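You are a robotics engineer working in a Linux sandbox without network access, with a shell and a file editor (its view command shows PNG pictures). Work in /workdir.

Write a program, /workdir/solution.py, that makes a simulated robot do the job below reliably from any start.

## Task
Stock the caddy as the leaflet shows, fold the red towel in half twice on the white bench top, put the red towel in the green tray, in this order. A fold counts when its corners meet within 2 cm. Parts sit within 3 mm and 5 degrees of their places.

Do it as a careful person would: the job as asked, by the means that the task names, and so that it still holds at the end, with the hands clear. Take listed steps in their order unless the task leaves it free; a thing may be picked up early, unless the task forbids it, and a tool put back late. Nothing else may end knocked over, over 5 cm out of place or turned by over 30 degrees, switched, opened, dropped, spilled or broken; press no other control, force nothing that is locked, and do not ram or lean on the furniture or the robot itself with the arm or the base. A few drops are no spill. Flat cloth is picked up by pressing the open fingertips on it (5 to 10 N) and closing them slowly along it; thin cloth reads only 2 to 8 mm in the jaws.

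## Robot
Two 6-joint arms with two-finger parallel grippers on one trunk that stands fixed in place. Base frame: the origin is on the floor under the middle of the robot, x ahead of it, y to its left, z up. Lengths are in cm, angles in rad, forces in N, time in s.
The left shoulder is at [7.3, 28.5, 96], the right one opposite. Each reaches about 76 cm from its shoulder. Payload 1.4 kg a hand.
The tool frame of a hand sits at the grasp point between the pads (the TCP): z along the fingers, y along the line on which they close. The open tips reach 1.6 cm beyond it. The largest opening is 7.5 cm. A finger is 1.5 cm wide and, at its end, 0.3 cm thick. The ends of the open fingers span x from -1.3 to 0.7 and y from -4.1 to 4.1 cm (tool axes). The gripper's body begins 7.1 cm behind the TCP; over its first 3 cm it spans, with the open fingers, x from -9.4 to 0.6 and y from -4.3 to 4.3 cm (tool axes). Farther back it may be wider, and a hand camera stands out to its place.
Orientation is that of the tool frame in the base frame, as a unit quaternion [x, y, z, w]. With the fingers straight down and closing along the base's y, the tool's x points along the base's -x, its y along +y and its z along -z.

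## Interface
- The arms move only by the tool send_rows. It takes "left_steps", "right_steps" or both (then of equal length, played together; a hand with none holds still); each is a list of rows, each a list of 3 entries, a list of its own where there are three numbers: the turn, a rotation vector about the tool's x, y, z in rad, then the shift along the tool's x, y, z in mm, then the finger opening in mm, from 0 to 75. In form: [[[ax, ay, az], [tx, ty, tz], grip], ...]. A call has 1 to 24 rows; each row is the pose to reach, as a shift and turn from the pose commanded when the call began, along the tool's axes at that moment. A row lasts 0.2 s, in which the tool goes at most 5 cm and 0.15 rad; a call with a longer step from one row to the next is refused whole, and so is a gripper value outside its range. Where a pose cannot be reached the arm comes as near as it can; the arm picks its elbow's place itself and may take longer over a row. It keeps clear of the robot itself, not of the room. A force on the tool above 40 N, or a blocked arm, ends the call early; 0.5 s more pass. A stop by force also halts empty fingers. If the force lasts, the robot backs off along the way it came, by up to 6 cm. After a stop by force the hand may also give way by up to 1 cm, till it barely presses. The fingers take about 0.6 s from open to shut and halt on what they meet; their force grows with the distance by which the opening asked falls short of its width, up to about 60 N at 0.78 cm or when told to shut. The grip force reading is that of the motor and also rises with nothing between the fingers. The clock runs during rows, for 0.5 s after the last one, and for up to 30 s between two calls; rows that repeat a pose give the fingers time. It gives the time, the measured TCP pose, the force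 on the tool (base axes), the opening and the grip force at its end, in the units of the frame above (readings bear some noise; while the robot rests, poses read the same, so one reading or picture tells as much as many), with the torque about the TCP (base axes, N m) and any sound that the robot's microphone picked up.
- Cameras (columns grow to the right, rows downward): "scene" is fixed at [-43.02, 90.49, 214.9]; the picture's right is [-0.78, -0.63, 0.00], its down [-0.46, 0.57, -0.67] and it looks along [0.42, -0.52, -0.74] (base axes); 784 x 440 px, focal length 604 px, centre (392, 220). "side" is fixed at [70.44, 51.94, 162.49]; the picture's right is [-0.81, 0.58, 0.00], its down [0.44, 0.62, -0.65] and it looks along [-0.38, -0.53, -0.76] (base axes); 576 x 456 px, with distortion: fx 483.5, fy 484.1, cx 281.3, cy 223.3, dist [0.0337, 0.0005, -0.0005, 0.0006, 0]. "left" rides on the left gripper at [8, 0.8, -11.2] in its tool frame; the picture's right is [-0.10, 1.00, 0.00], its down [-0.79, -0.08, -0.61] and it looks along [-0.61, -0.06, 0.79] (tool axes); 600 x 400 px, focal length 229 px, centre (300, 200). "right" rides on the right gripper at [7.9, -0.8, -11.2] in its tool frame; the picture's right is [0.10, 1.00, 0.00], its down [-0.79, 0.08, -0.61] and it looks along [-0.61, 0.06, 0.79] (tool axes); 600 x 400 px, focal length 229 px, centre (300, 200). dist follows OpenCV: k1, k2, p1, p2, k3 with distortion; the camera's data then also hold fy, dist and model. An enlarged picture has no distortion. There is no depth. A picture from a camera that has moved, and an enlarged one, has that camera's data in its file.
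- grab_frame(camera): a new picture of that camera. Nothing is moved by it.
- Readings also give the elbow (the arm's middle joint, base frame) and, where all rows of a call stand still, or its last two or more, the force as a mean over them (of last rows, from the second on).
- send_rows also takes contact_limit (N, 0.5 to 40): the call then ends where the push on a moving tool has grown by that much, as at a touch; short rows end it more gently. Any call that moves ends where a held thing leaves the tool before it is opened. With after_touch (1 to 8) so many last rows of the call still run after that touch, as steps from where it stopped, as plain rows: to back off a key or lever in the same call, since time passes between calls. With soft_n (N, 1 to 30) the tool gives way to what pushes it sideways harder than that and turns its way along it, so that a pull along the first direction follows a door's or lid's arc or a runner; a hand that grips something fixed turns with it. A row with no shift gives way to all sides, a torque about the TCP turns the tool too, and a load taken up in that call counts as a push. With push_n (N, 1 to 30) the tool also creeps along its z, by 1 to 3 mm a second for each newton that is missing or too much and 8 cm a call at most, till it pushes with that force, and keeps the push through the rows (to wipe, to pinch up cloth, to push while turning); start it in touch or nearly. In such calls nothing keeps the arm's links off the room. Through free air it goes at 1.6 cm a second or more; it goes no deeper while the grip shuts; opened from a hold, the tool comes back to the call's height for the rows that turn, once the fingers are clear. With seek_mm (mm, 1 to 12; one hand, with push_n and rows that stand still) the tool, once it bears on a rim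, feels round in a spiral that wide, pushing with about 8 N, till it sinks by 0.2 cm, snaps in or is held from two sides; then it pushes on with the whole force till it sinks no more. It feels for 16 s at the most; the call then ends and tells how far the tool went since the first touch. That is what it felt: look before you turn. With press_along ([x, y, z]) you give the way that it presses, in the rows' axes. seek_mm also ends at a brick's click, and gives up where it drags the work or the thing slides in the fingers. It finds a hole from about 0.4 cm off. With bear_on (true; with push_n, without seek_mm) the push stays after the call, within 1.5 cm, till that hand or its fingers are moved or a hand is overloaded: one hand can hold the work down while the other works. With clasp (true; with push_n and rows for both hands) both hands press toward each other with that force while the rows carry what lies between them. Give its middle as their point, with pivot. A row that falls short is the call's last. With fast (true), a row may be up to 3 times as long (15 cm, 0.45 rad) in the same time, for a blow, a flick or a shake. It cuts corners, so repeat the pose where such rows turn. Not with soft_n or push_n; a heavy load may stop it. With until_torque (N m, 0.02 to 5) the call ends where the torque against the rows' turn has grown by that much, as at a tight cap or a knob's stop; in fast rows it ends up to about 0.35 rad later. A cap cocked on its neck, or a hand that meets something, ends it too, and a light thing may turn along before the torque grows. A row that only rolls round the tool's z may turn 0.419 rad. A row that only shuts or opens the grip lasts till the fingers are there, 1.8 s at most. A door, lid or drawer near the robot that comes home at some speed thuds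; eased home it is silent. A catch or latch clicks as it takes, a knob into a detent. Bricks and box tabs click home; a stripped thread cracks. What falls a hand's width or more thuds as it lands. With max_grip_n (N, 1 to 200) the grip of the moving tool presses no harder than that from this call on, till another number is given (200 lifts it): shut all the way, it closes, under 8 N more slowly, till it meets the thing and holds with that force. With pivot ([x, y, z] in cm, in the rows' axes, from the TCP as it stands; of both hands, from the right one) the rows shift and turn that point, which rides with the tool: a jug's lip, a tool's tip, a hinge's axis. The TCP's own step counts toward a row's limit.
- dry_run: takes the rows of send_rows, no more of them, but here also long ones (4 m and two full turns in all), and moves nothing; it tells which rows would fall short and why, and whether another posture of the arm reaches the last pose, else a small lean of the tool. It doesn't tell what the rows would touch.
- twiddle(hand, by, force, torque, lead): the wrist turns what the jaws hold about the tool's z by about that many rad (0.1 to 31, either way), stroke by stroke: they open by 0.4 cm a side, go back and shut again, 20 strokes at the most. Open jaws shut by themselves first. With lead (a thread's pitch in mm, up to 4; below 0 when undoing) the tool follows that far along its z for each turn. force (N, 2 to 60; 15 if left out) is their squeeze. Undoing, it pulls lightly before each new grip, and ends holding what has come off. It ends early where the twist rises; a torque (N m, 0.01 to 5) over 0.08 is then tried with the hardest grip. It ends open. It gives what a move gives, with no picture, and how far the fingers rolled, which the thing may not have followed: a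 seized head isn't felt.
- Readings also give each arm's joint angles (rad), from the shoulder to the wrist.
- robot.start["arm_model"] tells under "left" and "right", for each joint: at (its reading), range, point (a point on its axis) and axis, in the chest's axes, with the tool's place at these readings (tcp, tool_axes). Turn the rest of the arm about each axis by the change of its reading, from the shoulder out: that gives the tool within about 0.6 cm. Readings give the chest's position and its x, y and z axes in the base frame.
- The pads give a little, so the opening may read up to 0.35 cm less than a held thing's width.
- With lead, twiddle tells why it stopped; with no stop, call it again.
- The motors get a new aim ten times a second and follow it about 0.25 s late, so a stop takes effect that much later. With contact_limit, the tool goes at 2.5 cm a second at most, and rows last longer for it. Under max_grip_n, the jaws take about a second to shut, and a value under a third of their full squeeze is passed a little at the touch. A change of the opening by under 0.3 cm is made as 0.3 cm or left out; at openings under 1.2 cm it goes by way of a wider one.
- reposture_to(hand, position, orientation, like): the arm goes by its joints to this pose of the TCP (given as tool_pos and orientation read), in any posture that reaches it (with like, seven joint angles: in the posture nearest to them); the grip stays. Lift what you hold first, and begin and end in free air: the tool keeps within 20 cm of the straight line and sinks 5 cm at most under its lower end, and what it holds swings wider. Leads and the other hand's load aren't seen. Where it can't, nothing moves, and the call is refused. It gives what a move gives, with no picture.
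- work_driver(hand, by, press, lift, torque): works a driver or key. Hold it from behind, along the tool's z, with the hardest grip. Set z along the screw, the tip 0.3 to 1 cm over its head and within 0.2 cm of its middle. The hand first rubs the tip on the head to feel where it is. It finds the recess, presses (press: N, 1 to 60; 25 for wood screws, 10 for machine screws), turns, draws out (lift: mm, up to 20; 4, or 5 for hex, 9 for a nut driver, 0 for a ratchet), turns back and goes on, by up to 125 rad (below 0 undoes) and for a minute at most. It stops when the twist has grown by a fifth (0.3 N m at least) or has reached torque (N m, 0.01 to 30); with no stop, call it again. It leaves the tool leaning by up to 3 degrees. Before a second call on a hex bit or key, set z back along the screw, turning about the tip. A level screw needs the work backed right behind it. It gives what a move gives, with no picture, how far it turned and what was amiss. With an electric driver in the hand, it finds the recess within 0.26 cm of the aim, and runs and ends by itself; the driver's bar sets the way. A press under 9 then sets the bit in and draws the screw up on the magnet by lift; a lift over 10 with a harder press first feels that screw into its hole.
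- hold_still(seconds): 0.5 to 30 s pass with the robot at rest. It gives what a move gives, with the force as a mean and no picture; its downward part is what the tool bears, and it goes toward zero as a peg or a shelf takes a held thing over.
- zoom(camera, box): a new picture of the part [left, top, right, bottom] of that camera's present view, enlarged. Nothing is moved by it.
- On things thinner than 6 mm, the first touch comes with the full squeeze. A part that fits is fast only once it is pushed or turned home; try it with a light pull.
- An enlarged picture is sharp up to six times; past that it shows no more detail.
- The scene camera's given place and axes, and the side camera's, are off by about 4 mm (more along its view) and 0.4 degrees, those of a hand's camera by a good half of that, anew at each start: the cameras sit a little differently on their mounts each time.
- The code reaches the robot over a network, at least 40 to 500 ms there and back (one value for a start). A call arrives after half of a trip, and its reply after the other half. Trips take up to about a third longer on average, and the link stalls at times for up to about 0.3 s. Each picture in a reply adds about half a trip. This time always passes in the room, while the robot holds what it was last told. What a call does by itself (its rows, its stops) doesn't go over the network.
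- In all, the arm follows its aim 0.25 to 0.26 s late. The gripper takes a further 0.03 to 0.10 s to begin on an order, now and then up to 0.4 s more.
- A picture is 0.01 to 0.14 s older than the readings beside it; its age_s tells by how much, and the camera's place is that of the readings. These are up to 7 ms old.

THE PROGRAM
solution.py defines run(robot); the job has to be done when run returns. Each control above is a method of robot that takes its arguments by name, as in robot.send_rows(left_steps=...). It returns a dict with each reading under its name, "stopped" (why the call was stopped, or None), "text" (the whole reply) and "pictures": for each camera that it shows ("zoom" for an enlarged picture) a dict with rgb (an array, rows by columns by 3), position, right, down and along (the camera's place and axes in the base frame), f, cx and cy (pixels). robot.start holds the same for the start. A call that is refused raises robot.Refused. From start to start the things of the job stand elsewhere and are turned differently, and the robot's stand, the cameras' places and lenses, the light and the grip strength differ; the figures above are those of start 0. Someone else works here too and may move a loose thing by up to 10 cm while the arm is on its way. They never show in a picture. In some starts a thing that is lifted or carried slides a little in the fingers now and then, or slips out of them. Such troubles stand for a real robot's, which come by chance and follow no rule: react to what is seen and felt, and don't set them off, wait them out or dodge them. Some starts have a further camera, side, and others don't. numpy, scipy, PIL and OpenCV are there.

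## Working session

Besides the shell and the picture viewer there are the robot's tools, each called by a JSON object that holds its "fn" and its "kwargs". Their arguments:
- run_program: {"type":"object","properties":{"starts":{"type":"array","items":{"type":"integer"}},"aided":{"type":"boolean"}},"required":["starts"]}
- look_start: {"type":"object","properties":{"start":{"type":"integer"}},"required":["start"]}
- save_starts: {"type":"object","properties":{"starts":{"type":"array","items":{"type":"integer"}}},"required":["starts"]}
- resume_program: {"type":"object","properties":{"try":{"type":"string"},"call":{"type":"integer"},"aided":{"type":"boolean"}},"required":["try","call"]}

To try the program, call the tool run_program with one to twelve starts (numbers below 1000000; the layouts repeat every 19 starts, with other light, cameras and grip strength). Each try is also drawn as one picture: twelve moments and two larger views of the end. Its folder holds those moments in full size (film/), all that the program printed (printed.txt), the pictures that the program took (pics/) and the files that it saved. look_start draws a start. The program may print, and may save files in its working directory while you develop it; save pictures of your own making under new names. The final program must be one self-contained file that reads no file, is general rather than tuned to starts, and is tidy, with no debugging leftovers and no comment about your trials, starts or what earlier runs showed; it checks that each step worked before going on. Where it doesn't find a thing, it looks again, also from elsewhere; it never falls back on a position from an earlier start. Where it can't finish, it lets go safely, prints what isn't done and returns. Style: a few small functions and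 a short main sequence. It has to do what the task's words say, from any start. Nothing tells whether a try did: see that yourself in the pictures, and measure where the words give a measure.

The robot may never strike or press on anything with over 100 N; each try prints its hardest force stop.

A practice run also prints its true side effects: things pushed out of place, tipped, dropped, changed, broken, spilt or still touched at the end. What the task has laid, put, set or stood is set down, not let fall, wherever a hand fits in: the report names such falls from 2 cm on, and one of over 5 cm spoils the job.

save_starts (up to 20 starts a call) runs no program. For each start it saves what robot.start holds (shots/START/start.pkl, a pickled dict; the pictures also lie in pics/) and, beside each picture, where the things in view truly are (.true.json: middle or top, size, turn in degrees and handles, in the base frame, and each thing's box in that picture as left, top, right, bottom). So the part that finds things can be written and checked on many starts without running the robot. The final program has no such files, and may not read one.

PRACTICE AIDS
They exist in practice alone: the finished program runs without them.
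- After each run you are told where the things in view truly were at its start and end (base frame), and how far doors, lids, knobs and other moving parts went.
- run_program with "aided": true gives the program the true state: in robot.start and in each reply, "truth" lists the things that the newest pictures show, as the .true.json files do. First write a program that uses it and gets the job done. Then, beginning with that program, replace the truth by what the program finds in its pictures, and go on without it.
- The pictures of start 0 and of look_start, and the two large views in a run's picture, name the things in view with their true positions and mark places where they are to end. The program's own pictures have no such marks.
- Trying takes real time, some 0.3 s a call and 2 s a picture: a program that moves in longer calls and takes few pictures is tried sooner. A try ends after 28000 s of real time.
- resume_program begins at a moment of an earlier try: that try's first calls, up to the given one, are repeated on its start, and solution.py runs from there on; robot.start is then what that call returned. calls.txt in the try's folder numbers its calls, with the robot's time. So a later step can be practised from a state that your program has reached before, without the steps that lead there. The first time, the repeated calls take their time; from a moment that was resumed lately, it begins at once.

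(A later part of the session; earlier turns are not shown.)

```bash
cd /workdir; cat src/f_plan.py src/g_stock.py
```

```text
# ---------------------------------------------------------------- planning a grasp

PLATE = (pose((4, 0, 0)), (12, 45), 0, 86.0)
POST = {hand: (FOOT[hand], (0, 0), 7.0, 5.0) for hand in SIDE}


def clearance(rig, T, opening, things):
    """How near the right hand comes to the things, the caddy, the robot's plate and the room behind and beside them."""
    points, caddy = apply(T, hand_points("right", opening)), rig.caddy()
    boxes = [solid for name, at in things.items() for solid in solids(name, at)]
    boxes += [PLATE, POST["right"], (caddy, CADDY[:2], 0, 0)]
    wrist = apply(T, np.negative(TCP))
    arm = np.r_[points, [wrist + [*(12 * ray(bearing("right", wrist))), 0] @ np.diag([T[2, 2] ** 2] * 3)]]
    behind = caddy[0, 3] + 12 + 0.5 * (arm[:, 2] - BENCH) - arm[:, 0]
    beside = arm[:, 1] - (caddy[1, 3] - 33)
    return min(behind.min(), beside.min(), *(gap(points, *box).min() for box in boxes))


def merit(rig, T, opening, things):
    """How good a tool pose is: clear of things first, with an easy wrist second."""
    q = joints("right", T)
    return min(clearance(rig, T, opening, things), 1.5) - 0.06 * q[5] ** 2 - 0.1 * (q[4] - np.pi / 2) ** 2


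def best_pose(rig, name, at, hold, opening, things, rise=0.0):
    """The best tool pose for a thing that is at a pose and is held so; a round thing may be turned any way."""
    best = -np.inf, None
    for turn in range(0, 360, 10 if name in STACKS else 180):
        upright = at @ pose(turn=UP * np.radians(turn)) @ hold
        try:
            above = within_reach("right", shifted(upright, UP * rise), 0 if name in STACKS else 20, at[:3, 3], [0])
            T = within_reach("right", shifted(above, -UP * rise), 0 if name in STACKS else 6, at[:3, 3], [0])
        except Failed:
            continue
        score = merit(rig, T, opening, things) - 0.05 * angle_between(T, upright)
        best = max(best, (score, T), key=lambda option: option[0])
    return best


def grip_on(name, tilt):
    """The tool's pose in a thing's frame. A tall thing is held short, clear of the palm, and lower by a well tilted hand."""
    tall = height(name) > 10
    return tool((0, 0, GRIP_HEIGHT[name] - tall * (tilt > 40)), 90, tilt) @ pose((0, 0, -0.6 * tall))


def plan_grasp(rig, name, things):
    """The tool pose at which to take a thing so that it can also be put in its pocket."""
    others = {other: at for other, at in things.items() if other != name}
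    best = -np.inf, None
    for tilt in range(0, 57, 7):
        hold = grip_on(name, tilt)
        take, T = best_pose(rig, name, things[name], hold, thickness(name) + 1.8, others, 3)
        put, _ = best_pose(rig, name, seat(rig, name), hold, thickness(name) + 0.8, others, 5)
        score = min(take, put) + 0.3 * max(take, put) - 0.01 * abs(tilt - (21 if name in STACKS else 10))
        best = max(best, (score, T), key=lambda option: option[0])
    if best[0] < -1.0:
        raise Failed(f"the hand has no room to take the {name} thing")
    return best[1]


# ---------------------------------------------------------------- stocking the caddy

ASIDES = (None, 0, 0.25, -0.25, None, 0)


class Held:
    """A thing in the right hand. Its pose in the tool's frame is followed by its label, should it slide or swing."""

    def __init__(self, rig, name, at):
        self.rig, self.name, self.width, self.stood = rig, name, rig.width("right"), at
        T = inv(rig.at("right")) @ at
        axis, grip = T[:3, 2 if name in STACKS else 0], apply(T, UP * GRIP_HEIGHT[name])
        squared = unit(axis * ([1, 0, 1] if name in STACKS else [0, 1, 0]))
        self.pose = self.first = shifted(turned(T, np.cross(axis, squared), grip), (0, -grip[1], 0))
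        if name in STACKS:
            self.before = rig.look("right", hull(name, self.at(), 1.0))
            radius, _, top, *_ = STACKS[name][0]
            facing = heading(apply(inv(self.at()), self.before.T[:3, 3]))
            z, angle = np.moveaxis(grid(np.arange(0.3, top, 0.1), facing + np.linspace(-55, 55, 24)), -1, 0)
            self.label = apply(self.first, np.dstack([radius * ray(angle), z]))

    def at(self):
        return self.rig.at("right") @ self.pose

    def pattern(self, view, slip, blur):
        uv = view.project(apply(view.T @ inv(self.rig.mounts["right"]) @ slip, self.label))
        patch = view.sample(view.tones, uv)
        fine = cv2.GaussianBlur(patch, (0, 0), blur) - cv2.GaussianBlur(patch, (0, 0), 3 * blur + 3)
        return unit((np.tanh(6 * fine) * view.clear(uv)[..., None]).ravel())

    def slip(self, view):
        """How the label has moved in the tool's frame since the thing was gripped."""
        down = -self.first[:3, 2]
        ways = np.array([down, np.cross([0, 1, 0], down), [0, 1, 0]])
        before = {blur: self.pattern(self.before, np.eye(4), blur) for blur in (2.0, 0.8)}

        def moved(x):
            return pose(x[1:] @ ways, (0, x[0], 0))

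        def cost(x, blur):
            return 0.02 * np.log1p(np.sum((x / [0.1, 0.6, 0.3, 0.1]) ** 2)) - before[blur] @ self.pattern(view, moved(x), blur)

        coarse = sorted(grid(np.arange(-0.45, 0.46, 0.05), np.arange(-0.6, 3, 0.2), [0], [0]).reshape(-1, 4), key=lambda x: cost(x, 2.0))
        simplex = np.r_[np.zeros((1, 4)), np.diag([0.03, 0.1, 0.1, 0.05])]
        best = min((optimize.minimize(cost, x, 0.8, "Nelder-Mead", options={"initial_simplex": x + simplex, "xatol": 0.004})
                    for x in [np.zeros(4)] + coarse[:5]), key=lambda result: result.fun)
        return moved(best.x * (best.fun < -0.4))

    def measure(self, view):
        """Find it in a picture; if the fingers are at another width, it has slid until its neck or cap caught."""
        guesses = [self.slip(view) @ self.first if self.name in STACKS else self.first]
        if abs(self.rig.width("right") - self.width) > 0.25:
            guesses += [self.first @ pose((0, 0, -down)) for down in np.arange(1, 7, 0.4)]
        prior = np.diag(np.square([0.015, 0.025, 0.015, 0.25, 0.2, 0.25]))
        fits = [fit_outline(view, item_outline(self.name, guess), self.rig.at("right"), prior, 0.4) for guess in guesses]
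        guess, (x, _, share) = max(zip(guesses, fits), key=lambda option: option[1][2])
        self.pose = pose(x[3:], x[:3]) @ guess if share > 0.35 else guesses[0]


def stands_near(view, name, T, span):
    """The pose of a thing if it stands within a span of this one, else None."""
    axis = np.arange(-span, span + 0.1, 0.4)
    fits = fit_standing(view, name, T), search_item([view], name, T[:2, 3] + grid(axis, axis).reshape(-1, 2), 3)
    found, score = max(fits, key=lambda fit: fit[1])
    return found if score > 0.5 else None


def look_again(rig, name, T):
    """Where a thing stands now, seen from a little farther off; None if it is not near its old pose."""
    travel(rig, {"right": viewpoint("right", T[:3, 3], 0, 12, TRAVEL)})
    return stands_near(rig.look("right", hull(name, T, 6)), name, T, 4)


def take(rig, name, things):
    """Grip a thing where it stands. Returns it as held, or None if it was not there."""
    grasp = plan_grasp(rig, name, things)
    above = within_reach("right", raised(grasp, BENCH + height(name) + 3.5))
    rig.opening["right"] = thickness(name) + 1.8
    if travel(rig, {"right": within_reach("right", raised(above, TRAVEL))}) or rig.move({"right": [above]}):
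        return None
    found = stands_near(rig.look("right", hull(name, things[name], 2.5)), name, things[name], 1.6)
    if found is None:
        found = look_again(rig, name, things[name])
        if found is None or norm((found - things[name])[:2, 3]) > 1.6:
            return None
        rig.move({"right": [within_reach("right", raised(above, TRAVEL))]}, by_joints=True)
    turn = 0 if name in STACKS else (heading(found[:, 0]) - heading(things[name][:, 0]) + 90) % 180 - 90
    grasp = shifted(turned(grasp, UP * np.radians(turn), things[name][:3, 3]), (found - things[name])[:3, 3])
    things[name] = found
    for z in (BENCH + height(name) + 2.2, grasp[2, 3] + 1, grasp[2, 3]):
        if rig.move({"right": [within_reach("right", raised(grasp, z))]}, 8):
            return None
    rig.grip(["right"], [0], max_grip_n=40)
    if abs(rig.width("right") - thickness(name)) > 0.5:
        rig.grip(["right"], [thickness(name) + 1.8])
        return None
    return Held(rig, name, found)


def sight(rig, held, filled):
    """Look past the held thing at the caddy and measure both. Tells whether the caddy is where it was."""
    near = apply(seat(rig, held.name, 0), grid([-6, 6], [-6, 6], [0]).reshape(-1, 3))
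    for nudge in (0.1, 0.3):
        view = rig.look("right", np.r_[hull(held.name, held.at(), 0.5), near])
        free = view.free.copy()
        view.hide(hull(held.name, held.at(), 0.3))
        hide_stock(rig, view, filled)
        if rig.learn(view, nudge=nudge) > 0.5:
            view.free = free
            held.measure(view)
            return True
    return False


def over_pocket(rig, held, aim, z):
    """The tool pose, turned about as the aim is, that has the held thing's foot at a height over its pocket's rim."""
    at = seat(rig, held.name, z)
    step = 1 if held.name in STACKS else 180
    options = [at @ pose(turn=UP * np.radians(turn)) @ inv(held.pose) for turn in range(0, 360, step)]
    T = max(options, key=lambda T: np.trace(T[:3, :3].T @ aim[:3, :3]))
    return within_reach("right", T, pivot=at[:3, 3])


def foot(rig, held):
    return apply(inv(seat(rig, held.name, 0)) @ held.at(), (0, 0, 0))


def lower_in(rig, held, aim):
    """Lower the held thing by steps, straight into its pocket."""
    for z in (1.5, 0.9, 0.4, -0.3, -0.7):
        if rig.move({"right": [over_pocket(rig, held, aim, z)]}, 5) or foot(rig, held)[2] < -0.7:
            break


def tip_in(rig, held, aim, aside, others):
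    """Dip the thing's near edge into the pocket, draw it back against the pocket's wall and stand it up there."""
    upright, radius = over_pocket(rig, held, aim, 0), POCKETS[held.name][2] or SLOT[1]
    across = unit(upright[:3, 1] * [1, 1, 0])
    ahead = np.cross(across, UP)
    edge = seat(rig, held.name, 0)[:3, 3] - radius * ahead

    def at(tip, far, side, z):
        return shifted(turned(upright, -tip * across, edge), far * ahead + (aside + side) * across + z * UP)

    tip = min(0.55 / radius, 0.32)
    while tip > 0.1 and (clearance(rig, at(tip, 0, 0, -0.5), held.width, others) < 0 or not reachable("right", at(tip, 0.5, 0, 1.5))):
        tip -= 0.03
    if not any(rig.move({"right": [at(tip, 0.5, 0, z)]}, 5) for z in (1.5, 0.7, 0.1)):
        slide = [at(tip, 0.5 - 1.3 * t, 0.3 * np.sin(4 * np.pi * t), -1.1) for t in np.linspace(0, 1, 13)]
        rig.send({"right": [rig.at("right")] + slide + [at(tip * t, -0.2 - 0.6 * t, 0, -1.3) for t in np.linspace(1, 0, 9)]})


def push_home(rig, held):
    """Push the held thing to the pocket's floor if its foot has entered. Tells whether it is there."""
    left = foot(rig, held)[2] + POCKET_DEPTH
    if left < POCKET_DEPTH - 0.5:
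        rig.send({"right": [rig.read("right"), shifted(rig.read("right"), -UP * (left + 0.1))]})
    return foot(rig, held)[2] < 0.9 - POCKET_DEPTH


def approach(rig, held, aim, filled):
    """Bring the held thing close over its pocket. Tells whether the caddy is where it was."""
    if norm(foot(rig, held)[:2]) > 2 or angle_between(rig.at("right"), aim) > 30:
        pocket = seat(rig, held.name, 0)[:3, 3]
        turn = np.clip(heading(-aim[:, 0]) - bearing("right", pocket), -35, 35)
        travel(rig, {"right": viewpoint("right", pocket - [3, 0, 0], turn, 18, TRAVEL + 2)})
        if not rig.holds("right") or not sight(rig, held, filled):
            return False
        travel(rig, {"right": within_reach("right", raised(over_pocket(rig, held, aim, 0), TRAVEL))})
    rig.move({"right": [over_pocket(rig, held, aim, 2.8)]}, 10)
    rig.move({"right": [over_pocket(rig, held, aim, 2.1)]}, 5)
    return rig.holds("right") and sight(rig, held, filled)


def put_in(rig, held, things, filled):
    """Carry the held thing to its pocket and set it in. Tells whether it went in."""
    name = held.name
    others = {other: T for other, T in things.items() if other != name}
    aim = None
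    for aside in ASIDES:
        if aim is None:
            _, aim = best_pose(rig, name, seat(rig, name), inv(held.pose), thickness(name) + 0.8, others, 5)
        if aim is None or not rig.holds("right"):
            return False
        if not approach(rig, held, aim, filled):
            if rig.holds("right"):
                refind_caddy(rig, things, filled)
            aim = None
            continue
        if aside is None:
            lower_in(rig, held, aim)
        else:
            tip_in(rig, held, aim, aside, others)
        if push_home(rig, held):
            rig.grip(["right"], [thickness(name) + 1.0] * 2)
            return True
        rig.shift(["right"], [UP * 4], 8)
    return False


def refind_caddy(rig, things, filled):
    travel(rig, {"right": parked("right")})
    find_caddy(rig, filled)
    for turn in (30, -20):
        travel(rig, {"right": viewpoint("right", rig.caddy()[:3, 3], turn, 20, 101)})
        learn_from_caddy(rig, "right", filled)
    things.update({name: seat(rig, name) for name in filled})


def is_seated(rig, name):
    """Rise from a pocket and see, from there or from beside it, whether its thing stands in it."""
    T, prior = seat(rig, name), np.diag(np.square([0.05, 0.05, 0.02, 0.3, 0.3, 0.5]))
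    rise(rig, ["right"])
    for turn in (None, 30, -30):
        if turn:
            travel(rig, {"right": viewpoint("right", T[:3, 3], turn, 20, TRAVEL + 2)})
        x, _, share = fit_outline(rig.look("right", hull(name, T, 2.0)), item_outline(name), T, prior, 0.5)
        if share > 0.35 and norm(x[3:]) < 0.8 and norm(x[:2]) < 0.12:
            return True
    return False


def put_back(rig, held):
    """Stand the held thing gently where it was taken."""
    T = held.stood @ inv(held.pose)
    travel(rig, {"right": within_reach("right", raised(T, TRAVEL))})
    for up, speed in ((3, 10), (-0.3, 3)):
        rig.move({"right": [within_reach("right", shifted(T, UP * up), pivot=held.stood[:3, 3])]}, speed)
    rig.grip(["right"], [thickness(held.name) + 1.8] * 2)


def stock(rig, name, things, filled):
    """One try at taking a thing to its pocket. Tells whether it now stands there."""
    held = take(rig, name, things) if name in things else None
    if held is None:
        return False
    try:
        return put_in(rig, held, things, filled) and is_seated(rig, name)
    finally:
        if rig.holds("right"):
            put_back(rig, held)


def stock_caddy(rig, names=POCKETS):
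    things, filled = survey(rig, list(POCKETS)), []
    for name in names:
        for _ in range(4):
            if stock(rig, name, things, filled):
                break
            rise(rig, ["right"])
            rig.opening["right"] = 7.5
            things = {**survey(rig, [other for other in POCKETS if other not in filled]),
                      **{other: things[other] for other in filled}}
        else:
            raise Failed(f"the {name} thing is not in its pocket")
        things[name] = seat(rig, name)
        filled.append(name)
```

```bash
cd /workdir; cat src/a_geometry.py src/b_vision.py
```

```text
"""Stock the caddy as the leaflet shows, fold the red towel twice and lay it in the green tray.

Lengths are in cm, in the base frame. A pose is a 4x4 matrix.
"""
from contextlib import suppress

import cv2
import numpy as np
from numpy.linalg import inv, norm
from scipy import ndimage, optimize
from scipy.spatial.transform import Rotation

BENCH = 74.0
UP = np.array([0.0, 0.0, 1.0])
SIDE = {"left": 1, "right": -1}


class Failed(Exception):
    """A step could not be done."""


# ---------------------------------------------------------------- geometry

def pose(place=(0, 0, 0), turn=(0, 0, 0)):
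    """A pose from a place and a rotation vector or matrix."""
    T = np.eye(4)
    T[:3, 3] = place
    T[:3, :3] = turn if np.ndim(turn) == 2 else cv2.Rodrigues(np.array(turn, float))[0]
    return T


def twist(T):
    """The rotation vector and the shift of a pose."""
    return np.r_[Rotation.from_matrix(T[:3, :3]).as_rotvec(), T[:3, 3]]


def nudged(T, step):
    return T @ pose(step[3:], step[:3])


def shifted(T, by):
    return pose(by) @ T


def turned(T, turn, pivot):
    """The pose turned about a point by a rotation vector in base axes."""
    return pose(pivot, turn) @ shifted(T, np.negative(pivot))


def raised(T, z):
    return shifted(T, UP * (z - T[2, 3]))


def angle_between(A, B):
    return np.degrees(norm(twist(inv(A) @ B)[:3]))


def apart(A, B, lever=12):
    """How far two poses are from each other, a turn counting as the way that the end of a lever goes."""
    return norm(twist(inv(A) @ B) * np.repeat([lever, 1], 3))


def apply(T, points):
    return np.asarray(points, float) @ T[:3, :3].T + T[:3, 3]


def unit(v):
    return v / (norm(v, axis=-1, keepdims=True) + 1e-9)


def heading(v):
    return np.degrees(np.arctan2(v[1], v[0]))


def ray(angle):
    return np.stack([np.cos(np.radians(angle)), np.sin(np.radians(angle))], -1)


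def standing(xy, yaw=0.0, z=BENCH):
    return pose([xy[0], xy[1], z], UP * np.radians(yaw))


def tool(place, yaw=0.0, tilt=0.0, lean=0.0):
    """A tool pose: fingers down, camera looking along yaw, tips swung forward by tilt and sideways by lean."""
    R = Rotation.from_euler("ZYX", [yaw, -tilt, lean], degrees=True).as_matrix()
    return pose(place, R @ np.diag([-1.0, 1.0, -1.0]))


def grid(*axes):
    return np.stack(np.meshgrid(*axes, indexing="ij"), -1)


# ---------------------------------------------------------------- arm model

SHOULDER, UPPER, FORE, WRIST, TCP = 2.0, 26.4, (24.5, 6.0), 7.4, (4.4, 0.0, 16.63)
JOINT_LOW = np.array([-2.5, -1.45, 0.6, -1.48, 0.15, -1.97])
JOINT_HIGH = np.array([2.5, 2.0, 2.8, 1.48, 3.0, 1.97])
FOOT = {hand: pose((6, 30 * side, 96)) for hand, side in SIDE.items()}


def forward(q):
    """The tool's pose from the arm's foot, for joints swing, shoulder, elbow, pitch, side and roll."""
    T = pose(turn=(0, 0, q[0])) @ pose((SHOULDER, 0, 0), (0, q[1], 0))
    T = T @ pose((0, 0, UPPER), (0, q[2] - np.pi / 2, 0)) @ pose((FORE[0], 0, FORE[1]), (0, q[3], 0))
    T = T @ pose((WRIST, 0, 0), (0, 0, q[4] - np.pi / 2)) @ pose(turn=(0, np.pi / 2, 0))
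    return T @ pose(turn=(0, 0, q[5])) @ pose(TCP)


def inverse(T):
    """The joints for a tool pose from the arm's foot; beyond its reach the elbow is straight."""
    x, z = T[:3, 0], T[:3, 2]
    wrist = apply(T, np.negative(TCP))
    swing = np.arctan2(wrist[1], wrist[0])
    out = np.array([np.cos(swing), np.sin(swing), 0])
    pitch = np.arctan2(-z[2], z @ out)
    side = np.arcsin(np.clip(z[1] * out[0] - z[0] * out[1], -1, 1))
    far = np.hypot(*wrist[:2]) - SHOULDER - WRIST * np.cos(pitch)
    high = wrist[2] + WRIST * np.sin(pitch)
    fore = np.hypot(*FORE)
    bend = np.arccos(np.clip((far ** 2 + high ** 2 - UPPER ** 2 - fore ** 2) / (2 * UPPER * fore), -1, 1))
    shoulder = np.arctan2(far, high) - np.arctan2(fore * np.sin(bend), UPPER + fore * np.cos(bend))
    elbow = bend + np.arctan2(FORE[1], FORE[0])
    under = -np.sin(pitch) * out - np.cos(pitch) * UP
    roll = np.arctan2(np.linalg.det([x, z, under]), x @ under)
    return np.array([swing, shoulder, elbow, pitch - shoulder - elbow + np.pi / 2, np.pi / 2 + side, roll])


def joints(hand, T):
    return inverse(inv(FOOT[hand]) @ T)


def reachable(hand, T, slack=0.0):
    q = joints(hand, T)
    return bool((q > JOINT_LOW - slack).all() and (q < JOINT_HIGH + slack).all())


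def within_reach(hand, T, most=70, pivot=None, slacks=(0.0, 0.08)):
    """The pose with the fingers swung away from the arm's foot, or toward it, just far enough to reach it."""
    axis = np.cross(unit((T[:3, 3] - FOOT[hand][:3, 3]) * [1, 1, 0]), UP)
    for slack in slacks:
        for angle in np.radians(sorted(np.arange(-(most // 3) * 1.5, most + 1, 1.5), key=abs)):
            swung = turned(T, angle * axis, T[:3, 3] if pivot is None else pivot)
            if reachable(hand, swung, slack):
                return swung
    raise Failed(f"{T[:3, 3].round()} is out of the {hand} hand's reach")


def finger_points(opening, side):
    z = np.arange(1.6, -6.3, -0.65)
    front = np.interp(-z, [-1.6, 3.1, 4.9], [-0.7, -4.6, -9.2])
    thick = np.interp(-z, [-1.6, 6.2], [0.35, 2.9])
    return np.array([(x, side * (opening / 2 + t), at) for at, f, full in zip(z, front, thick)
                     for x in np.linspace(f, 0.6, int(2.6 - f / 1.2)) for t in (0, full)])


def hand_points(hand, opening):
    """Points over the fingers, the palm and the camera, in the tool's frame."""
    palm = grid(np.linspace(-9.4, 0.6, 9), np.linspace(-4.3, 4.3, 9), [-6.2, -9.5]).reshape(-1, 3)
    camera = grid([6.3, 8, 9.7], np.array([-1.4, 0, 1.4]) + 0.8 * SIDE[hand], [-9.5, -11.2, -12.9]).reshape(-1, 3)
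    stalk = grid(np.arange(1, 7), [0], [-11.5]).reshape(-1, 3)
    return np.concatenate([finger_points(opening, -1), finger_points(opening, 1), palm, camera, stalk])


# ---------------------------------------------------------------- pictures

# Colours as (red over green, blue over yellow), in logarithms against the bench top, with their spread.
COLOURS = {"horn": (1.05, -0.65, 0.2), "lotion": (0.62, -1.1, 0.16), "spray": (0.3, 0.55, 0.2),
           "teal": (-0.7, 0.45, 0.17), "grey": (-0.09, 0.2, 0.09), "pink": (0.48, 0.04, 0.12),
           "green": (-0.55, -0.08, 0.18), "blue": (-0.4, 0.7, 0.17), "yellow": (0.17, -1.15, 0.16),
           "towel": (0.55, -0.25, 0.22), "tray": (-0.45, -0.08, 0.18)}


def camera_pose(picture):
    axes = np.stack([picture["right"], picture["down"], picture["along"]], 1)
    return pose(picture["position"], Rotation.from_matrix(axes).as_matrix())


class View:
    """A picture with its camera's pose."""

    def __init__(self, camera, picture, T, white):
        self.camera, self.rgb = camera, picture["rgb"].astype(np.float32)
        self.read, self.T, self.f = camera_pose(picture), T, picture["f"]
        self.centre = np.array([picture["cx"], picture["cy"]])
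        self.size = np.array(self.rgb.shape[1::-1])
        self.white = self.bench_colour() if white is None else white
        r, g, b = np.log((cv2.GaussianBlur(self.rgb, (0, 0), 0.7) + 15) / (self.white + 15)).transpose(2, 0, 1).astype(np.float32)
        self.hue, self.light = np.dstack([r - g, b - (r + g) / 2]), (r + g + b) / 3
        self.tones = np.dstack([self.hue, self.light])
        self.maps, self.free = {}, np.ones(self.light.shape, np.uint8)

    def bench_colour(self):
        uv = self.project(grid(np.arange(36, 70), np.arange(-55, 56), [BENCH])[:, :, 0])
        seen = self.sample(self.rgb, uv).reshape(-1, 3)
        pale = seen[(seen.min(1) > 0.6 * seen.max(1)) & (seen.mean(1) > 70)]
        return np.median(pale if len(pale) > 20 else self.rgb.reshape(-1, 3), 0)

    def project(self, points):
        p = apply(inv(self.T), points)
        return self.centre + self.f * p[..., :2] / np.maximum(p[..., 2:], 0.5)

    def rays(self, uv):
        d = (np.asarray(uv) - self.centre) / self.f
        return np.concatenate([d, np.ones_like(d[..., :1])], -1) @ self.T[:3, :3].T

    def on_level(self, uv, z):
        d = self.rays(uv)
        return self.T[:3, 3] + d * (z - self.T[2, 3]) / np.minimum(d[..., 2:], -0.01)

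    def inside(self, uv, margin=2):
        return ((uv > margin) & (uv < self.size - margin)).all(-1)

    def hide(self, points):
        """Mark the part of the picture that a convex thing covers."""
        cv2.fillConvexPoly(self.free, cv2.convexHull(np.clip(self.project(points), -2e4, 2e4).astype(np.int32)), 0)

    def hide_hand(self, from_camera, opening):
        palm = grid([-9.4, 1.2], [-4.6, 4.6], [-6.0, -13.0]).reshape(-1, 3)
        for part in (finger_points(opening, -1), finger_points(opening, 1), palm):
            self.hide(apply(self.T @ from_camera, part))

    def clear(self, uv):
        u, v = np.moveaxis(np.clip(uv, 0, self.size - 1).astype(int), -1, 0)
        return self.inside(uv) & (self.free[v, u] > 0)

    @staticmethod
    def sample(image, uv):
        return cv2.remap(image, np.clip(uv - 0.5, -9e3, 9e3).astype(np.float32), None, cv2.INTER_LINEAR)

    def like(self, colour):
        """For each pixel, how much it looks like the colour, from 0 to 1."""
        if colour == "pale" and colour not in self.maps:
            self.maps[colour] = np.clip(2.2 - norm(self.hue, axis=2) / 0.2, 0, 1) * np.clip(self.light * 4 + 3, 0, 1)
        if colour not in self.maps:
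            *hue, spread = COLOURS[colour]
            u = unit(np.array(hue))
            along, across = self.hue @ u / norm(hue), self.hue @ [-u[1], u[0]]
            alike = np.clip((along - 0.3) / 0.4, 0, 1) * np.exp(-0.5 * (across / spread) ** 2)
            if colour == "grey":
                alike *= np.clip(3.2 - along, 0, 1) * np.clip((self.light + 1.15) / 0.2, 0, 1)
            self.maps[colour] = alike.astype(np.float32)
        return self.maps[colour]


def find_edges(view, colour, uv, normal, reach):
    """Along each normal, the distance in pixels to where the colour ends, and how plain that edge is."""
    steps = np.arange(-np.ceil(reach) - 4, np.ceil(reach) + 4.1, 0.5)
    line = uv[:, None] + normal[:, None] * steps[:, None]
    aside = normal[:, None, ::-1] * [1, -1]
    rgb = sum(view.sample(view.rgb, line + k * aside) for k in (-1, 0, 1)) / (3 * view.white.mean())
    sharp = norm(ndimage.gaussian_filter1d(rgb, 1.6, 1, order=1), axis=2)
    if colour:
        fall = -ndimage.gaussian_filter1d(view.sample(view.like(colour), line), 4, 1, order=1)
        score = np.clip(fall * 14, 0, 1) * sharp
    else:
        score = sharp
    k = (score * np.exp(-0.5 * (steps / reach) ** 2))[:, 8:-8].argmax(1) + 8
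    rows = np.arange(len(uv))
    a, b, c = (sharp[rows, k + i] for i in (-1, 0, 1))
    fine = np.clip((a - c) / np.minimum(2 * (a - 2 * b + c), -1e-6), -1.5, 1.5)
    plain = np.clip(score[rows, k] / 0.012 - 0.3, 0, 1) * view.inside(line[:, 0]) * view.inside(line[:, -1])
    return steps[k] + fine / 2, plain


def fit_outline(view, outline, T0, prior, reach, guess=None):
    """Refine a thing's pose T0 from its edges, which lie within reach of where the guess puts them.

    outline(eye) gives (colour, points, outward normals) in the thing's frame; prior is the covariance
    of a twist in that frame. Returns the twist, its covariance and the share of the edges that fit.
    """
    x = np.zeros(6) if guess is None else twist(inv(T0) @ guess)
    known = inv(prior + 1e-10 * np.eye(6))
    scale = view.f / norm(view.T[:3, 3] - T0[:3, 3])
    blur = max(0.6, view.f / 700)
    for width in np.geomspace(max(reach * scale, 3), 2.5 * blur, 6):
        T = nudged(T0, x)
        points, found, normals, weights = [], [], [], []
        for colour, P, N in outline(apply(inv(T), view.T[:3, 3])):
            uv = view.project(apply(T, P[:, 0]))
            if not view.inside(uv).any():
                continue
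            normal = unit(view.project(apply(T, P[:, 1])) - uv)[:, ::-1] * [1, -1]
            normal *= np.sign(((view.project(apply(T, P[:, 0] + 0.02 * N)) - uv) * normal).sum(1, keepdims=True))
            off, plain = find_edges(view, colour, uv, normal, width)
            keep = view.inside(uv, 6) & view.clear(uv + 3 * normal) & view.clear(uv - 3 * normal)
            points.append(P[keep, 0])
            found.append((uv + normal * off[:, None])[keep])
            normals.append(normal[keep])
            weights.append(plain[keep])
        if sum(map(len, points)) < 10:
            return x * 0, prior, 0.0
        points, found, normals, weights = map(np.concatenate, (points, found, normals, weights))

        def miss(x):
            return ((view.project(apply(nudged(T0, x), points)) - found) * normals).sum(1)

        J = np.stack([(miss(x + d) - miss(x)) / 1e-4 for d in 1e-4 * np.eye(6)], 1)
        noise = max(blur, width / 3) ** 2 * max(1, len(points) / 40)
        for _ in range(5):
            r = miss(x)
            w = weights / (1 + (r / (0.35 * width)) ** 2) ** 2 / noise
            information = J.T @ (J * w[:, None]) + known
            x = x - np.linalg.solve(information, J.T @ (w * r) + known @ x)
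    return x, inv(information), float(np.mean(weights * (abs(miss(x)) < 2 * blur)))


# ---------------------------------------------------------------- the caddy

# Pockets in the leaflet's order: place in the caddy's frame (on its top, x toward the back row) and radius.
POCKETS = {"spray": (6.2, -7.0, 1.85), "lotion": (6.2, 0.0, 2.35), "horn": (6.2, 7.0, 2.1),
           "grey": (0.0, -5.0, None), "teal": (0.0, 5.0, None),
           "yellow": (-5.8, -8.1, 1.4), "blue": (-5.8, -2.7, 1.4), "green": (-5.8, 2.7, 1.4), "pink": (-5.8, 8.1, 1.4)}
CADDY, SLOT, RIM, POCKET_DEPTH, WOOD = (9.5, 11.0, 3.0), (1.2, 4.2), 0.4, 2.2, (0.17, -0.35)


def rim(name, out):
    """Points round a pocket, that far out from its edge, and their outward normals."""
    x, y, radius = POCKETS[name]
    if radius:
        N = np.c_[ray(np.arange(0, 360, 12)), np.zeros(30)]
        return [x, y, 0] + N * (radius + out), N
    long = [(s * (SLOT[0] + out), t, 0, s, 0, 0) for s in (-1, 1) for t in np.linspace(-3.9, 3.9, 12)]
    short = [(t, s * (SLOT[1] + out), 0, 0, s, 0) for s in (-1, 1) for t in np.linspace(-0.9, 0.9, 5)]
    both = np.array(long + short)
    return [x, y, 0] + both[:, :3], both[:, 3:]


def segments(points, along):
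    """Short pieces of an edge: each point with a second one a little farther along the edge."""
    return np.stack([points, points + 0.02 * np.asarray(along)], 1)


def rims_outline(names):
    parts = []
    for name in names:
        (inner, N), (outer, _) = rim(name, 0), rim(name, RIM)
        along = np.cross(np.r_[N, N], UP)
        parts.append((name, segments(np.r_[inner, outer], along), np.r_[-N, N]))
    return lambda eye: parts


def caddy_template(filled, yaw, cell):
    """The caddy from above, in hue and lightness, with a strip of bench round it."""
    axis = np.arange(-12.5, 12.51, cell)
    p = grid(axis, axis) @ standing((0, 0), yaw)[:2, :2]
    image = np.zeros((len(axis), len(axis), 3), np.float32)
    image[(abs(p) < CADDY[:2]).all(-1)] = (*WOOD, -0.2)
    for name, (x, y, radius) in POCKETS.items():
        out = norm(p - (x, y), axis=-1) - radius if radius else (abs(p - (x, y)) - SLOT).max(-1)
        image[out < RIM] = (*COLOURS[name][:2], -0.5)
        if name not in filled:
            image[out < 0] = (*WOOD, -0.8)
    return image


def search_caddy(view, filled, near, span, yaws):
    """The caddy's pose where it fits the picture best, and how well it does."""
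    cell = 0.25

    def detail(image):
        return cv2.GaussianBlur(image, (0, 0), 0.3 / cell) - 0.8 * cv2.GaussianBlur(image, (0, 0), 1.5 / cell)

    axis = np.arange(-span - 12.5, span + 12.51, cell)
    plane = grid(near[0] + axis, near[1] + axis, [BENCH + CADDY[2]])[:, :, 0]
    uv = view.project(plane)
    seen = detail(view.sample(view.tones, uv)) * view.clear(uv)[..., None]
    seen = (np.tanh(seen * 3) + 0.01 * np.sin(plane * 9)).astype(np.float32)
    best = -1.0, None
    for yaw in yaws:
        template = np.tanh(detail(caddy_template(filled, yaw, cell)) * 3)
        score = cv2.matchTemplate(seen, template, cv2.TM_CCOEFF_NORMED)
        i, j = np.add(np.unravel_index(score.argmax(), score.shape), len(template) // 2)
        if score.max() > best[0]:
            best = float(score.max()), standing(plane[i, j], yaw, BENCH + CADDY[2])
    return best[::-1]
```

```bash
cd /workdir/runs; for s in 113 100 104; do echo "== $s"; sed -n '/STOCKED/,$p' 016_start$s/log.txt | grep -v "carried" | cut -c1-230; done
```

```text
== 113
[292 435 p58] STOCKED
[300 449 p63] TRAY [-0.81  0.95] [21.96 29.4 ] 0.0 False
[303 453 p65] EDGE 20.0 14.2
[304 455 p67] SEE area 418 [22.62 27.19] yaw 4.1 [36.3   6.49] True flat False [25.1, 15.7] far [12.9  -3.37] [ -5.87 -11.4 ]
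[304 455 p67] > spread
[308 460 p68]   prepinch w 7.5 3.8 22.2 8.9 74.3 | 36.6 13.8 74.3 | 48.4 10.3 76.9 | 27.2 -5.5 74.3 0.34 79.9 tips [28.4 -4.3 80.1]
[308 460 p68]   aim [4] (3, array([0.89, 1.3 ]))
[319 488 p68]   pinched w 7.5 0.4 22.2 8.9 74.3 | 36.6 13.8 74.3 | 48.8 8.9 77.1 | 26.7 -5.9 76.2 0.34 80.0 tips [27.9 -4.5 76. ]
[325 503 p69]   prepinch w 3.8 0.4 21.8 9.1 74.3 | 36.6 13.7 74.3 | 50.7 4.2 74.3 | 30.8 -15.6 81.3 0.38 81.3 tips [23.4 10.4 80.2] [ 32.1 -14.3  81. ]
[325 503 p69]   aim [14] (0, array([2.56, 1.37]))
[332 523 p69]   pinched w 0.4 0.4 22.5 10.5 77.8 | 36.6 13.5 74.3 | 50.7 4.2 74.3 | 30.8 -15.6 81.3 0.38 81.3 tips [24.2 10.6 76.4] [ 32.1 -14.3  81. ]
[346 565 p69] FAIL spread the held thing has slipped out
[360 589 p73] SEE area 807 [21.25 42.51] yaw -87.9 [48.29  9.74] True flat False [18.6, 20.8] far [3.73 3.33] [0.02 0.26]
[360 589 p73] > spread
[364 594 p74]   prepinch w 7.48 3.8 48.7 29.0 75.9 | 53.6 23.5 74.3 | 59.4 -10.4 74.3 | 45.3 -11.9 75.1 0.66 75.9 tips [ 39.2 -10.   80.5]
[364 594 p74]   aim [5] (3, array([-6.37,  1.92]))
[371 614 p74]   pinched w 7.48 0.46 48.4 28.5 75.7 | 53.6 23.6 74.3 | 58.1 -11.2 74.3 | 43.5 -12.4 74.9 0.65 77.2 tips [ 39.  -10.3  75.8]
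[376 632 p75]   prepinch w 3.78 0.46 48.5 27.7 75.4 | 53.5 23.5 74.3 | 57.0 -12.3 74.3 | 42.4 -11.5 78.1 0.62 82.4 tips [39.9 29.3 80.5] [39.1 -9.8 81. ]
[376 632 p75]   aim [22] (0, array([-9.41,  0.33]))
[384 658 p75]   pinched w 0.42 0.46 47.2 27.4 77.8 | 53.3 23.4 74.3 | 56.8 -12.4 74.3 | 42.4 -11.3 77.9 0.59 82.4 tips [38.8 27.6 76.5] [39.1 -9.8 81. ]
[408 743 p75] <spread w 3.02 3.04 33.4 25.8 75.4 | 42.0 27.6 74.3 | 43.6 -14.3 74.3 | 29.3 -13.2 74.9 0.67 76.5 tips [22.4 25.9 96.5] [ 22.4 -12.9  96.4]
[410 747 p77] SEE area 799 [21.06 43.15] yaw 88.2 [33.92  6.76] True flat False [17.4, 20.8] far [-0.29  0.22] [0.08 0.24]
[410 747 p77] > spread
[414 752 p78]   prepinch w 7.5 3.78 33.4 25.8 75.4 | 42.0 27.6 74.3 | 43.6 -14.3 74.3 | 29.3 -13.2 74.9 0.67 76.5 tips [ 43.7 -12.5  80.2]
[414 752 p78]   aim [4] (2, array([-0.43,  1.33]))
[419 763 p78] STOP stopped in row 5 (right hand): the held thing left the tool; the commanded pose is now the measured one
[423 773 p78]   pinched w 7.5 0.42 33.6 25.7 75.4 | 42.3 27.3 74.4 | 42.2 -14.1 76.3 | 29.9 -13.5 74.9 0.65 76.8 tips [ 42.5 -13.1  75.8]
[429 793 p79]   prepinch w 3.78 0.42 33.8 25.5 75.4 | 42.6 26.8 74.4 | 42.8 -13.9 81.4 | 32.0 -13.6 75.2 0.63 81.8 tips [41.3 27.  80.5] [ 43.1 -12.9  80.9]
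[429 793 p79]   aim [22] (1, array([-1.17, -0.47]))
[436 813 p79]   pinched w 0.15 0.42 34.6 25.3 75.4 | 41.6 26.3 76.8 | 42.8 -13.8 81.4 | 32.0 -13.7 75.2 0.63 81.8 tips [41.1 26.  76.2] [ 43.1 -12.8  80.9]
[454 863 p79] <spread w 3.04 3.04 53.2 27.5 74.5 | 23.6 26.1 74.8 | 23.3 -12.5 74.5 | 52.6 -14.2 74.3 0.95 76.8 tips [22.7 24.9 96.4] [ 22.7 -12.   96.4]
[458 871 p83] SEE area 1166 [30.87 41.92] yaw 89.1 [39.02  7.26] True flat True [28.6, 29.4] far [29.07  1.88] [29.3  -1.39]
[458 871 p83] > fold_open
[463 877 p85]   prepinch w 4.49 4.49 53.2 27.5 74.5 | 23.6 26.1 74.8 | 23.3 -12.5 74.5 | 52.6 -14.2 74.3 0.95 76.8 tips [38.3 25.6 80.3] [ 38.3 -11.2  80. ]
[463 877 p85]   aim 14.36 15.02
[475 916 p85]   pinched w 0.44 0.38 51.3 27.4 74.5 | 25.6 27.0 74.8 | 25.2 -14.5 74.3 | 50.9 -14.1 74.3 0.91 77.7 tips [37.7 25.5 76.1] [ 38.1 -11.6  76. ]
[489 966 p85] <fold_open w 4.54 4.47 45.7 30.0 75.1 | 45.2 29.9 74.3 | 43.9 -11.9 74.3 | 44.4 -11.6 74.7 0.5 77.4 tips [27.3 29.  96.2] [27.6 -9.5 96.7]
[489 966 p85] F1 14.5 [-0.5 -0.1 -0.8] [-0.5 -0.3 -0.4]
[492 971 p87] SEE area 597 [15.4  42.34] yaw 89.5 [39.05  9.79] True flat False [13.0, 13.0] far [0.42 0.65] [0.8  0.69]
[492 971 p87] > fold_strip
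[494 974 p88]   nip [ 39.64 -11.05] [0.13 0.99] rel [-4.24  0.81]
[498 979 p88]   predrag w 7.5 5.73 45.7 30.0 75.1 | 45.2 29.9 74.3 | 43.9 -11.7 74.3 | 44.4 -11.4 74.7 0.5 77.4 tips [ 39.8 -10.1  74.2]
[501 994 p88]   dragged w 7.5 5.73 45.7 30.0 75.1 | 45.2 29.9 74.3 | 44.3 -10.4 74.3 | 44.8 -10.1 74.7 0.49 77.4 tips [40.1 -8.6 74.2]
[505 1009 p88]   nipped w 7.5 0.9 45.7 30.0 75.1 | 45.2 29.9 74.3 | 44.4 -8.2 74.9 | 44.6 -8.5 76.0 0.47 77.4 tips [40.6 -5.9 74.4]
[515 1044 p89]   target [-5.09  0.39] [ 0.06 -1.  ]
[522 1059 p89] <fold_strip w 7.5 3.21 46.8 10.0 74.9 | 46.3 9.8 74.3 | 45.7 8.9 76.6 | 46.1 10.6 76.0 0.26 78.7 tips [41.8 12.5 96.7]
[522 1059 p89] F2 1.8 {'slack': 1.5, 'lean': 2} (0.6 0.2 0.9) (0.1 -0.0 0.3) (-0.6 -0.9 2.6) (-0.1 0.8 2.0) dT [-0.7  -0.15]
[533 1072 p93] SEE area 312 [15.75 21.78] yaw -85.7 [40.96 -0.01] True flat False [13.0, 14.8] far [0.38 0.95] [  3.24 -18.67]
[533 1072 p93] > lay_in_tray
[541 1084 p98] TRAY [-0.81  0.95] [21.96 29.4 ] 0.0 False
[544 1087 p99]   nip [41.09 10.43] [ 0.09 -1.  ] rel [-4.56  1.49]
[551 1109 p99]   nipped w 1.18 7.48 46.4 5.8 76.0 | 45.3 6.2 74.3 | 45.2 5.4 79.8 | 45.9 5.6 77.2 0.22 79.8 tips [41.9  4.5 74.6]
[573 1200 p100] <lay_in_tray w 7.5 7.48 23.4 49.9 75.2 | 24.2 48.5 74.7 | 23.7 49.2 78.3 | 22.8 49.5 75.9 0.26 78.3 tips
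[573 1200 p100] END 1.7 True (-0.1 0.6 1.2) (0.7 -0.8 0.7) (0.2 -0.1 4.3) (-0.7 0.2 1.9) K [-11.13   6.34]
[578 1208 p102] DONE True
== 100
[347 499 p59] STOCKED
[353 508 p62] TRAY [0.03 0.33] [22.32 30.  ] 0.0 True
[356 512 p64] EDGE 23.6 23.3
[358 515 p66] SEE area 436 [23.81 26.78] yaw 3.2 [46.01 -0.92] True flat False [19.6, 23.3] far [5.37 1.99] [-2.13 -5.14]
[358 515 p66] > spread
[362 520 p67]   prepinch w 7.5 3.96 32.0 6.4 74.3 | 46.5 5.9 74.3 | 57.6 -0.4 76.8 | 33.4 -13.4 74.3 0.35 79.8 tips [ 34.5 -11.9  80.3]
[362 520 p67]   aim [5] (3, array([0.87, 0.85]))
[375 546 p67]   pinched w 7.5 0.42 32.0 6.4 74.3 | 46.5 5.9 74.3 | 57.8 -2.7 76.8 | 32.8 -13.8 76.0 0.34 79.7 tips [ 34.1 -12.8  76. ]
[382 564 p68]   prepinch w 3.81 0.42 32.0 6.3 74.3 | 46.5 5.9 74.4 | 58.2 -7.9 74.3 | 33.9 -21.2 81.1 0.39 81.3 tips [33.   6.1 80.7] [ 35.2 -20.2  81.2]
[382 564 p68]   aim [32] (0, array([ 1.  , -0.46]))
[385 572 p68] STOP stopped in row 3 (left hand): the force on the tool passed its limit at 40 N (the readings are from after the 
[394 596 p68]   pinched w 0.36 0.42 32.0 6.5 78.3 | 46.5 5.8 74.4 | 58.2 -7.9 74.3 | 34.0 -21.2 81.1 0.39 81.3 tips [33.1  5.9 78.2] [ 35.3 -20.1  81.1]
[416 650 p68] <spread w 3.0 3.03 27.3 26.1 74.8 | 56.2 26.1 74.7 | 54.9 -15.8 74.3 | 25.3 -13.9 74.5 0.97 75.1 tips [25.4 24.9 96.3] [ 25.7 -12.4  96.1]
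[420 657 p72] SEE area 1182 [30.35 41.99] yaw 87.0 [41.64  6.12] True flat True [28.9, 29.1] far [0.27 0.13] [-0.17  0.27]
[420 657 p72] > fold_open
[425 664 p74]   prepinch w 4.53 4.5 27.3 26.1 74.8 | 56.2 26.1 74.7 | 54.9 -15.8 74.3 | 25.3 -13.9 74.5 0.97 75.1 tips [42.  24.3 80.3] [ 40.7 -12.5  80. ]
[425 664 p74]   aim -13.88 -14.36
[434 695 p74]   pinched w 0.39 0.39 29.2 26.9 74.3 | 54.8 26.1 74.7 | 53.7 -15.7 74.3 | 27.8 -14.8 74.4 0.92 77.3 tips [42.1 24.5 76.1] [ 40.7 -12.9  75.9]
[448 742 p74] <fold_open w 4.47 4.47 44.6 30.0 74.3 | 45.1 29.8 75.3 | 44.4 -11.9 74.3 | 43.2 -11.7 74.4 0.51 77.1 tips [27.5 28.4 96. ] [27.3 -9.5 96.6]
[448 742 p74] F1 14.5 [ 0.5 -0.2  1. ] [ 1.2 -0.2 -0.1]
[451 748 p76] SEE area 595 [14.95 41.94] yaw 89.6 [38.21  9.53] True flat False [14.6, 13.5] far [0.46 0.2 ] [-0.1  0.5]
[451 748 p76] > fold_strip
[453 751 p77]   nip [ 39.04 -11.35] [0.08 1.  ] rel [-5.38  0.5 ]
[457 757 p77]   predrag w 7.47 5.76 44.6 30.0 74.3 | 45.1 29.8 75.3 | 44.3 -11.8 74.3 | 43.2 -11.6 74.4 0.51 77.1 tips [ 39.1 -11.3  74.3]
[463 774 p77]   dragged w 7.47 5.73 44.6 30.0 74.3 | 45.1 29.8 75.3 | 44.6 -10.2 74.3 | 43.4 -9.9 74.4 0.49 77.1 tips [39.4 -9.2 74.3]
[467 789 p77]   nipped w 7.47 0.69 44.6 30.0 74.3 | 45.1 29.8 75.3 | 44.0 -9.3 75.7 | 43.1 -8.8 74.9 0.48 76.3 tips [39.7 -6.5 74.4]
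[478 829 p78]   target [-5.45  0.5 ] [ 0.02 -1.  ]
[485 845 p78] <fold_strip w 7.47 3.18 45.1 10.0 74.3 | 45.7 9.8 75.2 | 45.9 10.3 76.1 | 44.8 8.7 76.4 0.26 78.0 tips [40.7 13.  96.5]
[485 845 p78] F2 1.9 {'slack': 2.2, 'lean': 0} (-0.3 0.3 0.3) (0.3 0.1 1.2) (0.5 0.6 2.1) (-0.6 -1.0 2.4) dT [-0.05 -0.4 ]
[502 867 p80]   predrag w 7.47 0.96 45.1 10.0 74.3 | 45.7 9.8 75.2 | 45.9 10.2 76.1 | 44.8 8.4 76.6 0.26 77.9 tips [41.8  3.9 75.2]
[507 882 p80]   dragged w 7.47 0.96 45.1 10.8 74.3 | 45.7 10.6 75.2 | 45.8 11.1 76.1 | 44.8 9.3 76.5 0.26 77.8 tips [41.9  4.9 75.3]
[511 888 p80] posted w 7.47 0.96 45.1 10.8 74.3 | 45.7 10.7 75.2 | 45.8 11.1 76.1 | 44.9 9.4 76.3 0.27 77.9 tips [42.   5.8 96.8]
[511 888 p80] F2b 1.9 by 1.1 (-0.3 0.3 0.3) (0.3 0.2 1.2) (0.4 0.6 2.1) (-0.5 -1.1 2.3)
[513 892 p82] SEE area 325 [15.93 21.55] yaw -87.2 [39.68  0.58] True flat False [15.6, 14.9] far [1.21 0.24] [  1.71 -20.2 ]
[513 892 p82] > lay_in_tray
[518 900 p85] TRAY [-0.03  0.37] [22.32 30.  ] 0.0 True
[521 904 p86]   nip [40.95 10.87] [ 0.04 -1.  ] rel [-4.89 -0.28]
[530 933 p86]   nipped w 1.32 7.5 44.3 7.0 74.3 | 45.2 6.8 75.0 | 45.7 6.6 76.1 | 44.2 6.2 79.6 0.22 79.6 tips [41.3  5.  74.6]
[562 1056 p87] <lay_in_tray w 7.5 7.5 33.7 48.9 74.7 | 32.8 49.4 75.2 | 32.2 49.6 75.8 | 33.8 49.3 76.6 0.27 77.8 tips
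[562 1056 p87] END 1.7 True (0.6 -0.4 0.7) (-0.3 0.1 1.2) (-0.9 0.3 1.8) (0.7 -0.0 2.6) K [-10.73   6.23]
[567 1063 p89] DONE True
== 104
[381 548 p62] STOCKED
[387 557 p65] TRAY [-0.86  0.82] [22.22 29.56] -0.5 True
[390 563 p67] EDGE 28.8 29.5
[393 569 p71] SEE area 433 [23.47 27.11] yaw 2.6 [59.45  0.2 ] True flat False [20.6, 27.2] far [6.07 1.4 ] [ 0.75 -1.23]
[393 569 p71] > spread
[398 574 p72]   prepinch w 7.49 3.72 45.7 7.3 74.3 | 60.3 6.2 74.3 | 71.4 -1.0 76.7 | 46.2 -11.5 74.3 0.34 79.5 tips [ 47.3 -10.1  80.4]
[398 574 p72]   aim [4] (3, array([0.95, 1.16]))
[411 603 p72]   pinched w 7.49 0.31 45.7 7.3 74.3 | 60.3 6.2 74.3 | 71.2 -2.7 77.0 | 45.4 -11.8 75.2 0.35 79.5 tips [ 47.  -10.6  75.5]
[418 621 p73]   prepinch w 3.8 0.31 45.7 7.2 74.3 | 60.3 6.2 74.3 | 71.5 -8.2 74.3 | 46.7 -20.1 80.9 0.38 81.3 tips [46.9  7.  80.6] [ 48.2 -18.9  81.2]
[418 621 p73]   aim [22] (0, array([ 0.96, -0.43]))
[420 630 p73] STOP stopped in row 3 (left hand): the force on the tool passed its limit at 40 N (the readings are from after the 
[430 664 p73]   pinched w 0.34 0.31 45.5 7.7 78.4 | 60.3 6.2 74.3 | 71.5 -8.2 74.3 | 46.8 -20.1 80.9 0.39 81.3 tips [46.5  6.9 77.8] [ 48.2 -18.8  81.1]
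[452 732 p73] <spread w 2.99 2.96 32.0 26.3 74.8 | 60.9 26.3 74.8 | 60.3 -15.5 74.3 | 31.1 -14.3 74.3 0.96 75.0 tips [31.  25.1 96.4] [ 30.6 -12.4  96.2]
[455 739 p77] SEE area 1177 [30.25 42.15] yaw 88.0 [46.69  6.4 ] True flat True [28.4, 29.1] far [-0.07  0.52] [-0.13  0.56]
[455 739 p77] > fold_open
[460 746 p79]   prepinch w 4.5 4.45 32.0 26.3 74.8 | 60.9 26.3 74.8 | 60.3 -15.5 74.3 | 31.1 -14.3 74.3 0.96 75.0 tips [46.5 24.7 80.2] [ 45.8 -12.4  80.1]
[460 746 p79]   aim -14.5 -14.42
[467 763 p79] STOP stopped in row 7 (left hand): the held thing left the tool; the commanded pose is now the measured one
[471 776 p79]   pinched w 0.42 0.34 33.5 26.7 74.6 | 59.6 26.3 74.7 | 59.3 -15.4 74.3 | 33.1 -15.0 74.3 0.93 77.4 tips [46.2 24.5 75.8] [ 46.2 -12.6  75.8]
[484 820 p79] <fold_open w 4.5 4.55 47.6 30.1 74.3 | 48.2 29.8 75.4 | 47.6 -11.6 74.4 | 46.5 -11.6 74.3 0.5 76.4 tips [30.4 29.  96.4] [30.1 -9.3 96.4]
[484 820 p79] F1 14.5 [ 0.6 -0.3  1.1] [ 1.1 -0.   0.1]
[487 825 p81] SEE area 610 [15.7 42.2] yaw -89.7 [41.41  9.62] True flat False [14.6, 13.8] far [0.15 0.54] [-0.04  0.3 ]
[487 825 p81] > fold_strip
[489 828 p82]   nip [ 42.56 -11.32] [0.09 1.  ] rel [-5.08  0.3 ]
[496 844 p82]   nipped w 7.49 0.78 47.7 29.9 74.3 | 48.2 29.6 75.4 | 47.8 -9.3 76.4 | 46.4 -9.2 74.9 0.48 77.2 tips [43.2 -7.7 74.5]
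[506 879 p83]   target [-5.64  0.35] [ 0.04 -1.  ]
[513 896 p83] <fold_strip w 7.49 3.17 49.1 10.3 74.3 | 49.7 10.1 75.1 | 49.0 11.0 76.2 | 48.1 9.2 76.5 0.26 78.5 tips [44.7 13.2 96.7]
[513 896 p83] F2 2.0 {'open': 4.6} (0.1 0.1 0.3) (0.7 -0.1 1.1) (0.0 0.8 2.2) (-0.9 -0.9 2.5) dT [-0.85 -0.1 ]
[534 919 p85]   predrag w 7.49 0.96 49.1 10.3 74.3 | 49.7 10.1 75.1 | 49.0 10.9 76.2 | 48.1 9.1 76.6 0.26 78.3 tips [45.2  4.2 75.3]
[538 935 p85] NOTE right far as the arm can: row 1 (row 1: the arm can't take that pose from this posture; short by 0.6 cm and 0.0 rad) post
[539 940 p85] NOTE right far as the arm can: row 1 (row 1: the arm can't take that pose from this posture; short by 0.6 cm and 0.0 rad) post
[541 947 p85] NOTE right far as the arm can: row 1 (row 1: the arm can't take that pose from this posture; short by 0.5 cm and 0.0 rad) post
[543 956 p85] NOTE right far as the arm can: row 1 (row 1: the arm can't take that pose from this posture; short by 0.5 cm and 0.0 rad) post
[544 959 p85]   dragged w 7.49 0.96 49.1 11.8 74.3 | 49.7 11.6 75.1 | 49.1 12.5 76.2 | 48.2 10.6 76.6 0.26 78.2 tips [44.9  5.7 75.4]
[548 966 p85] posted w 7.49 0.96 49.1 12.0 74.3 | 49.7 11.8 75.1 | 49.0 12.6 76.2 | 48.3 10.8 76.5 0.26 78.2 tips [45.   6.7 96.9]
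[548 966 p85] F2b 1.9 by 1.3 (0.1 0.2 0.3) (0.7 -0.0 1.1) (-0.0 0.8 2.2) (-0.7 -1.0 2.5)
[550 970 p87] SEE area 322 [15.58 21.66] yaw -85.9 [43.32  1.79] True flat False [14.8, 14.3] far [0.19 1.13] [  1.85 -21.03]
[550 970 p87] > lay_in_tray
[556 979 p90] TRAY [-0.83  0.86] [22.11 29.52] -0.5 True
[559 983 p91]   nip [44.08 12.42] [ 0.08 -1.  ] rel [-4.87 -0.15]
[567 1013 p91]   nipped w 1.3 7.49 48.5 9.2 74.3 | 48.8 9.8 75.5 | 48.5 9.0 76.3 | 48.1 8.1 79.5 0.23 79.5 tips [44.7  6.8 74.5]
[591 1094 p92] <lay_in_tray w 7.46 7.49 40.1 49.7 74.7 | 39.9 50.3 75.3 | 38.5 49.8 76.0 | 40.0 49.7 76.6 0.26 77.7 tips
[591 1094 p92] END 1.6 True (0.5 -0.2 0.7) (0.3 0.4 1.3) (-1.1 -0.1 2.0) (0.4 -0.2 2.6) K [-10.34   7.1 ]
[596 1100 p94] DONE True
```

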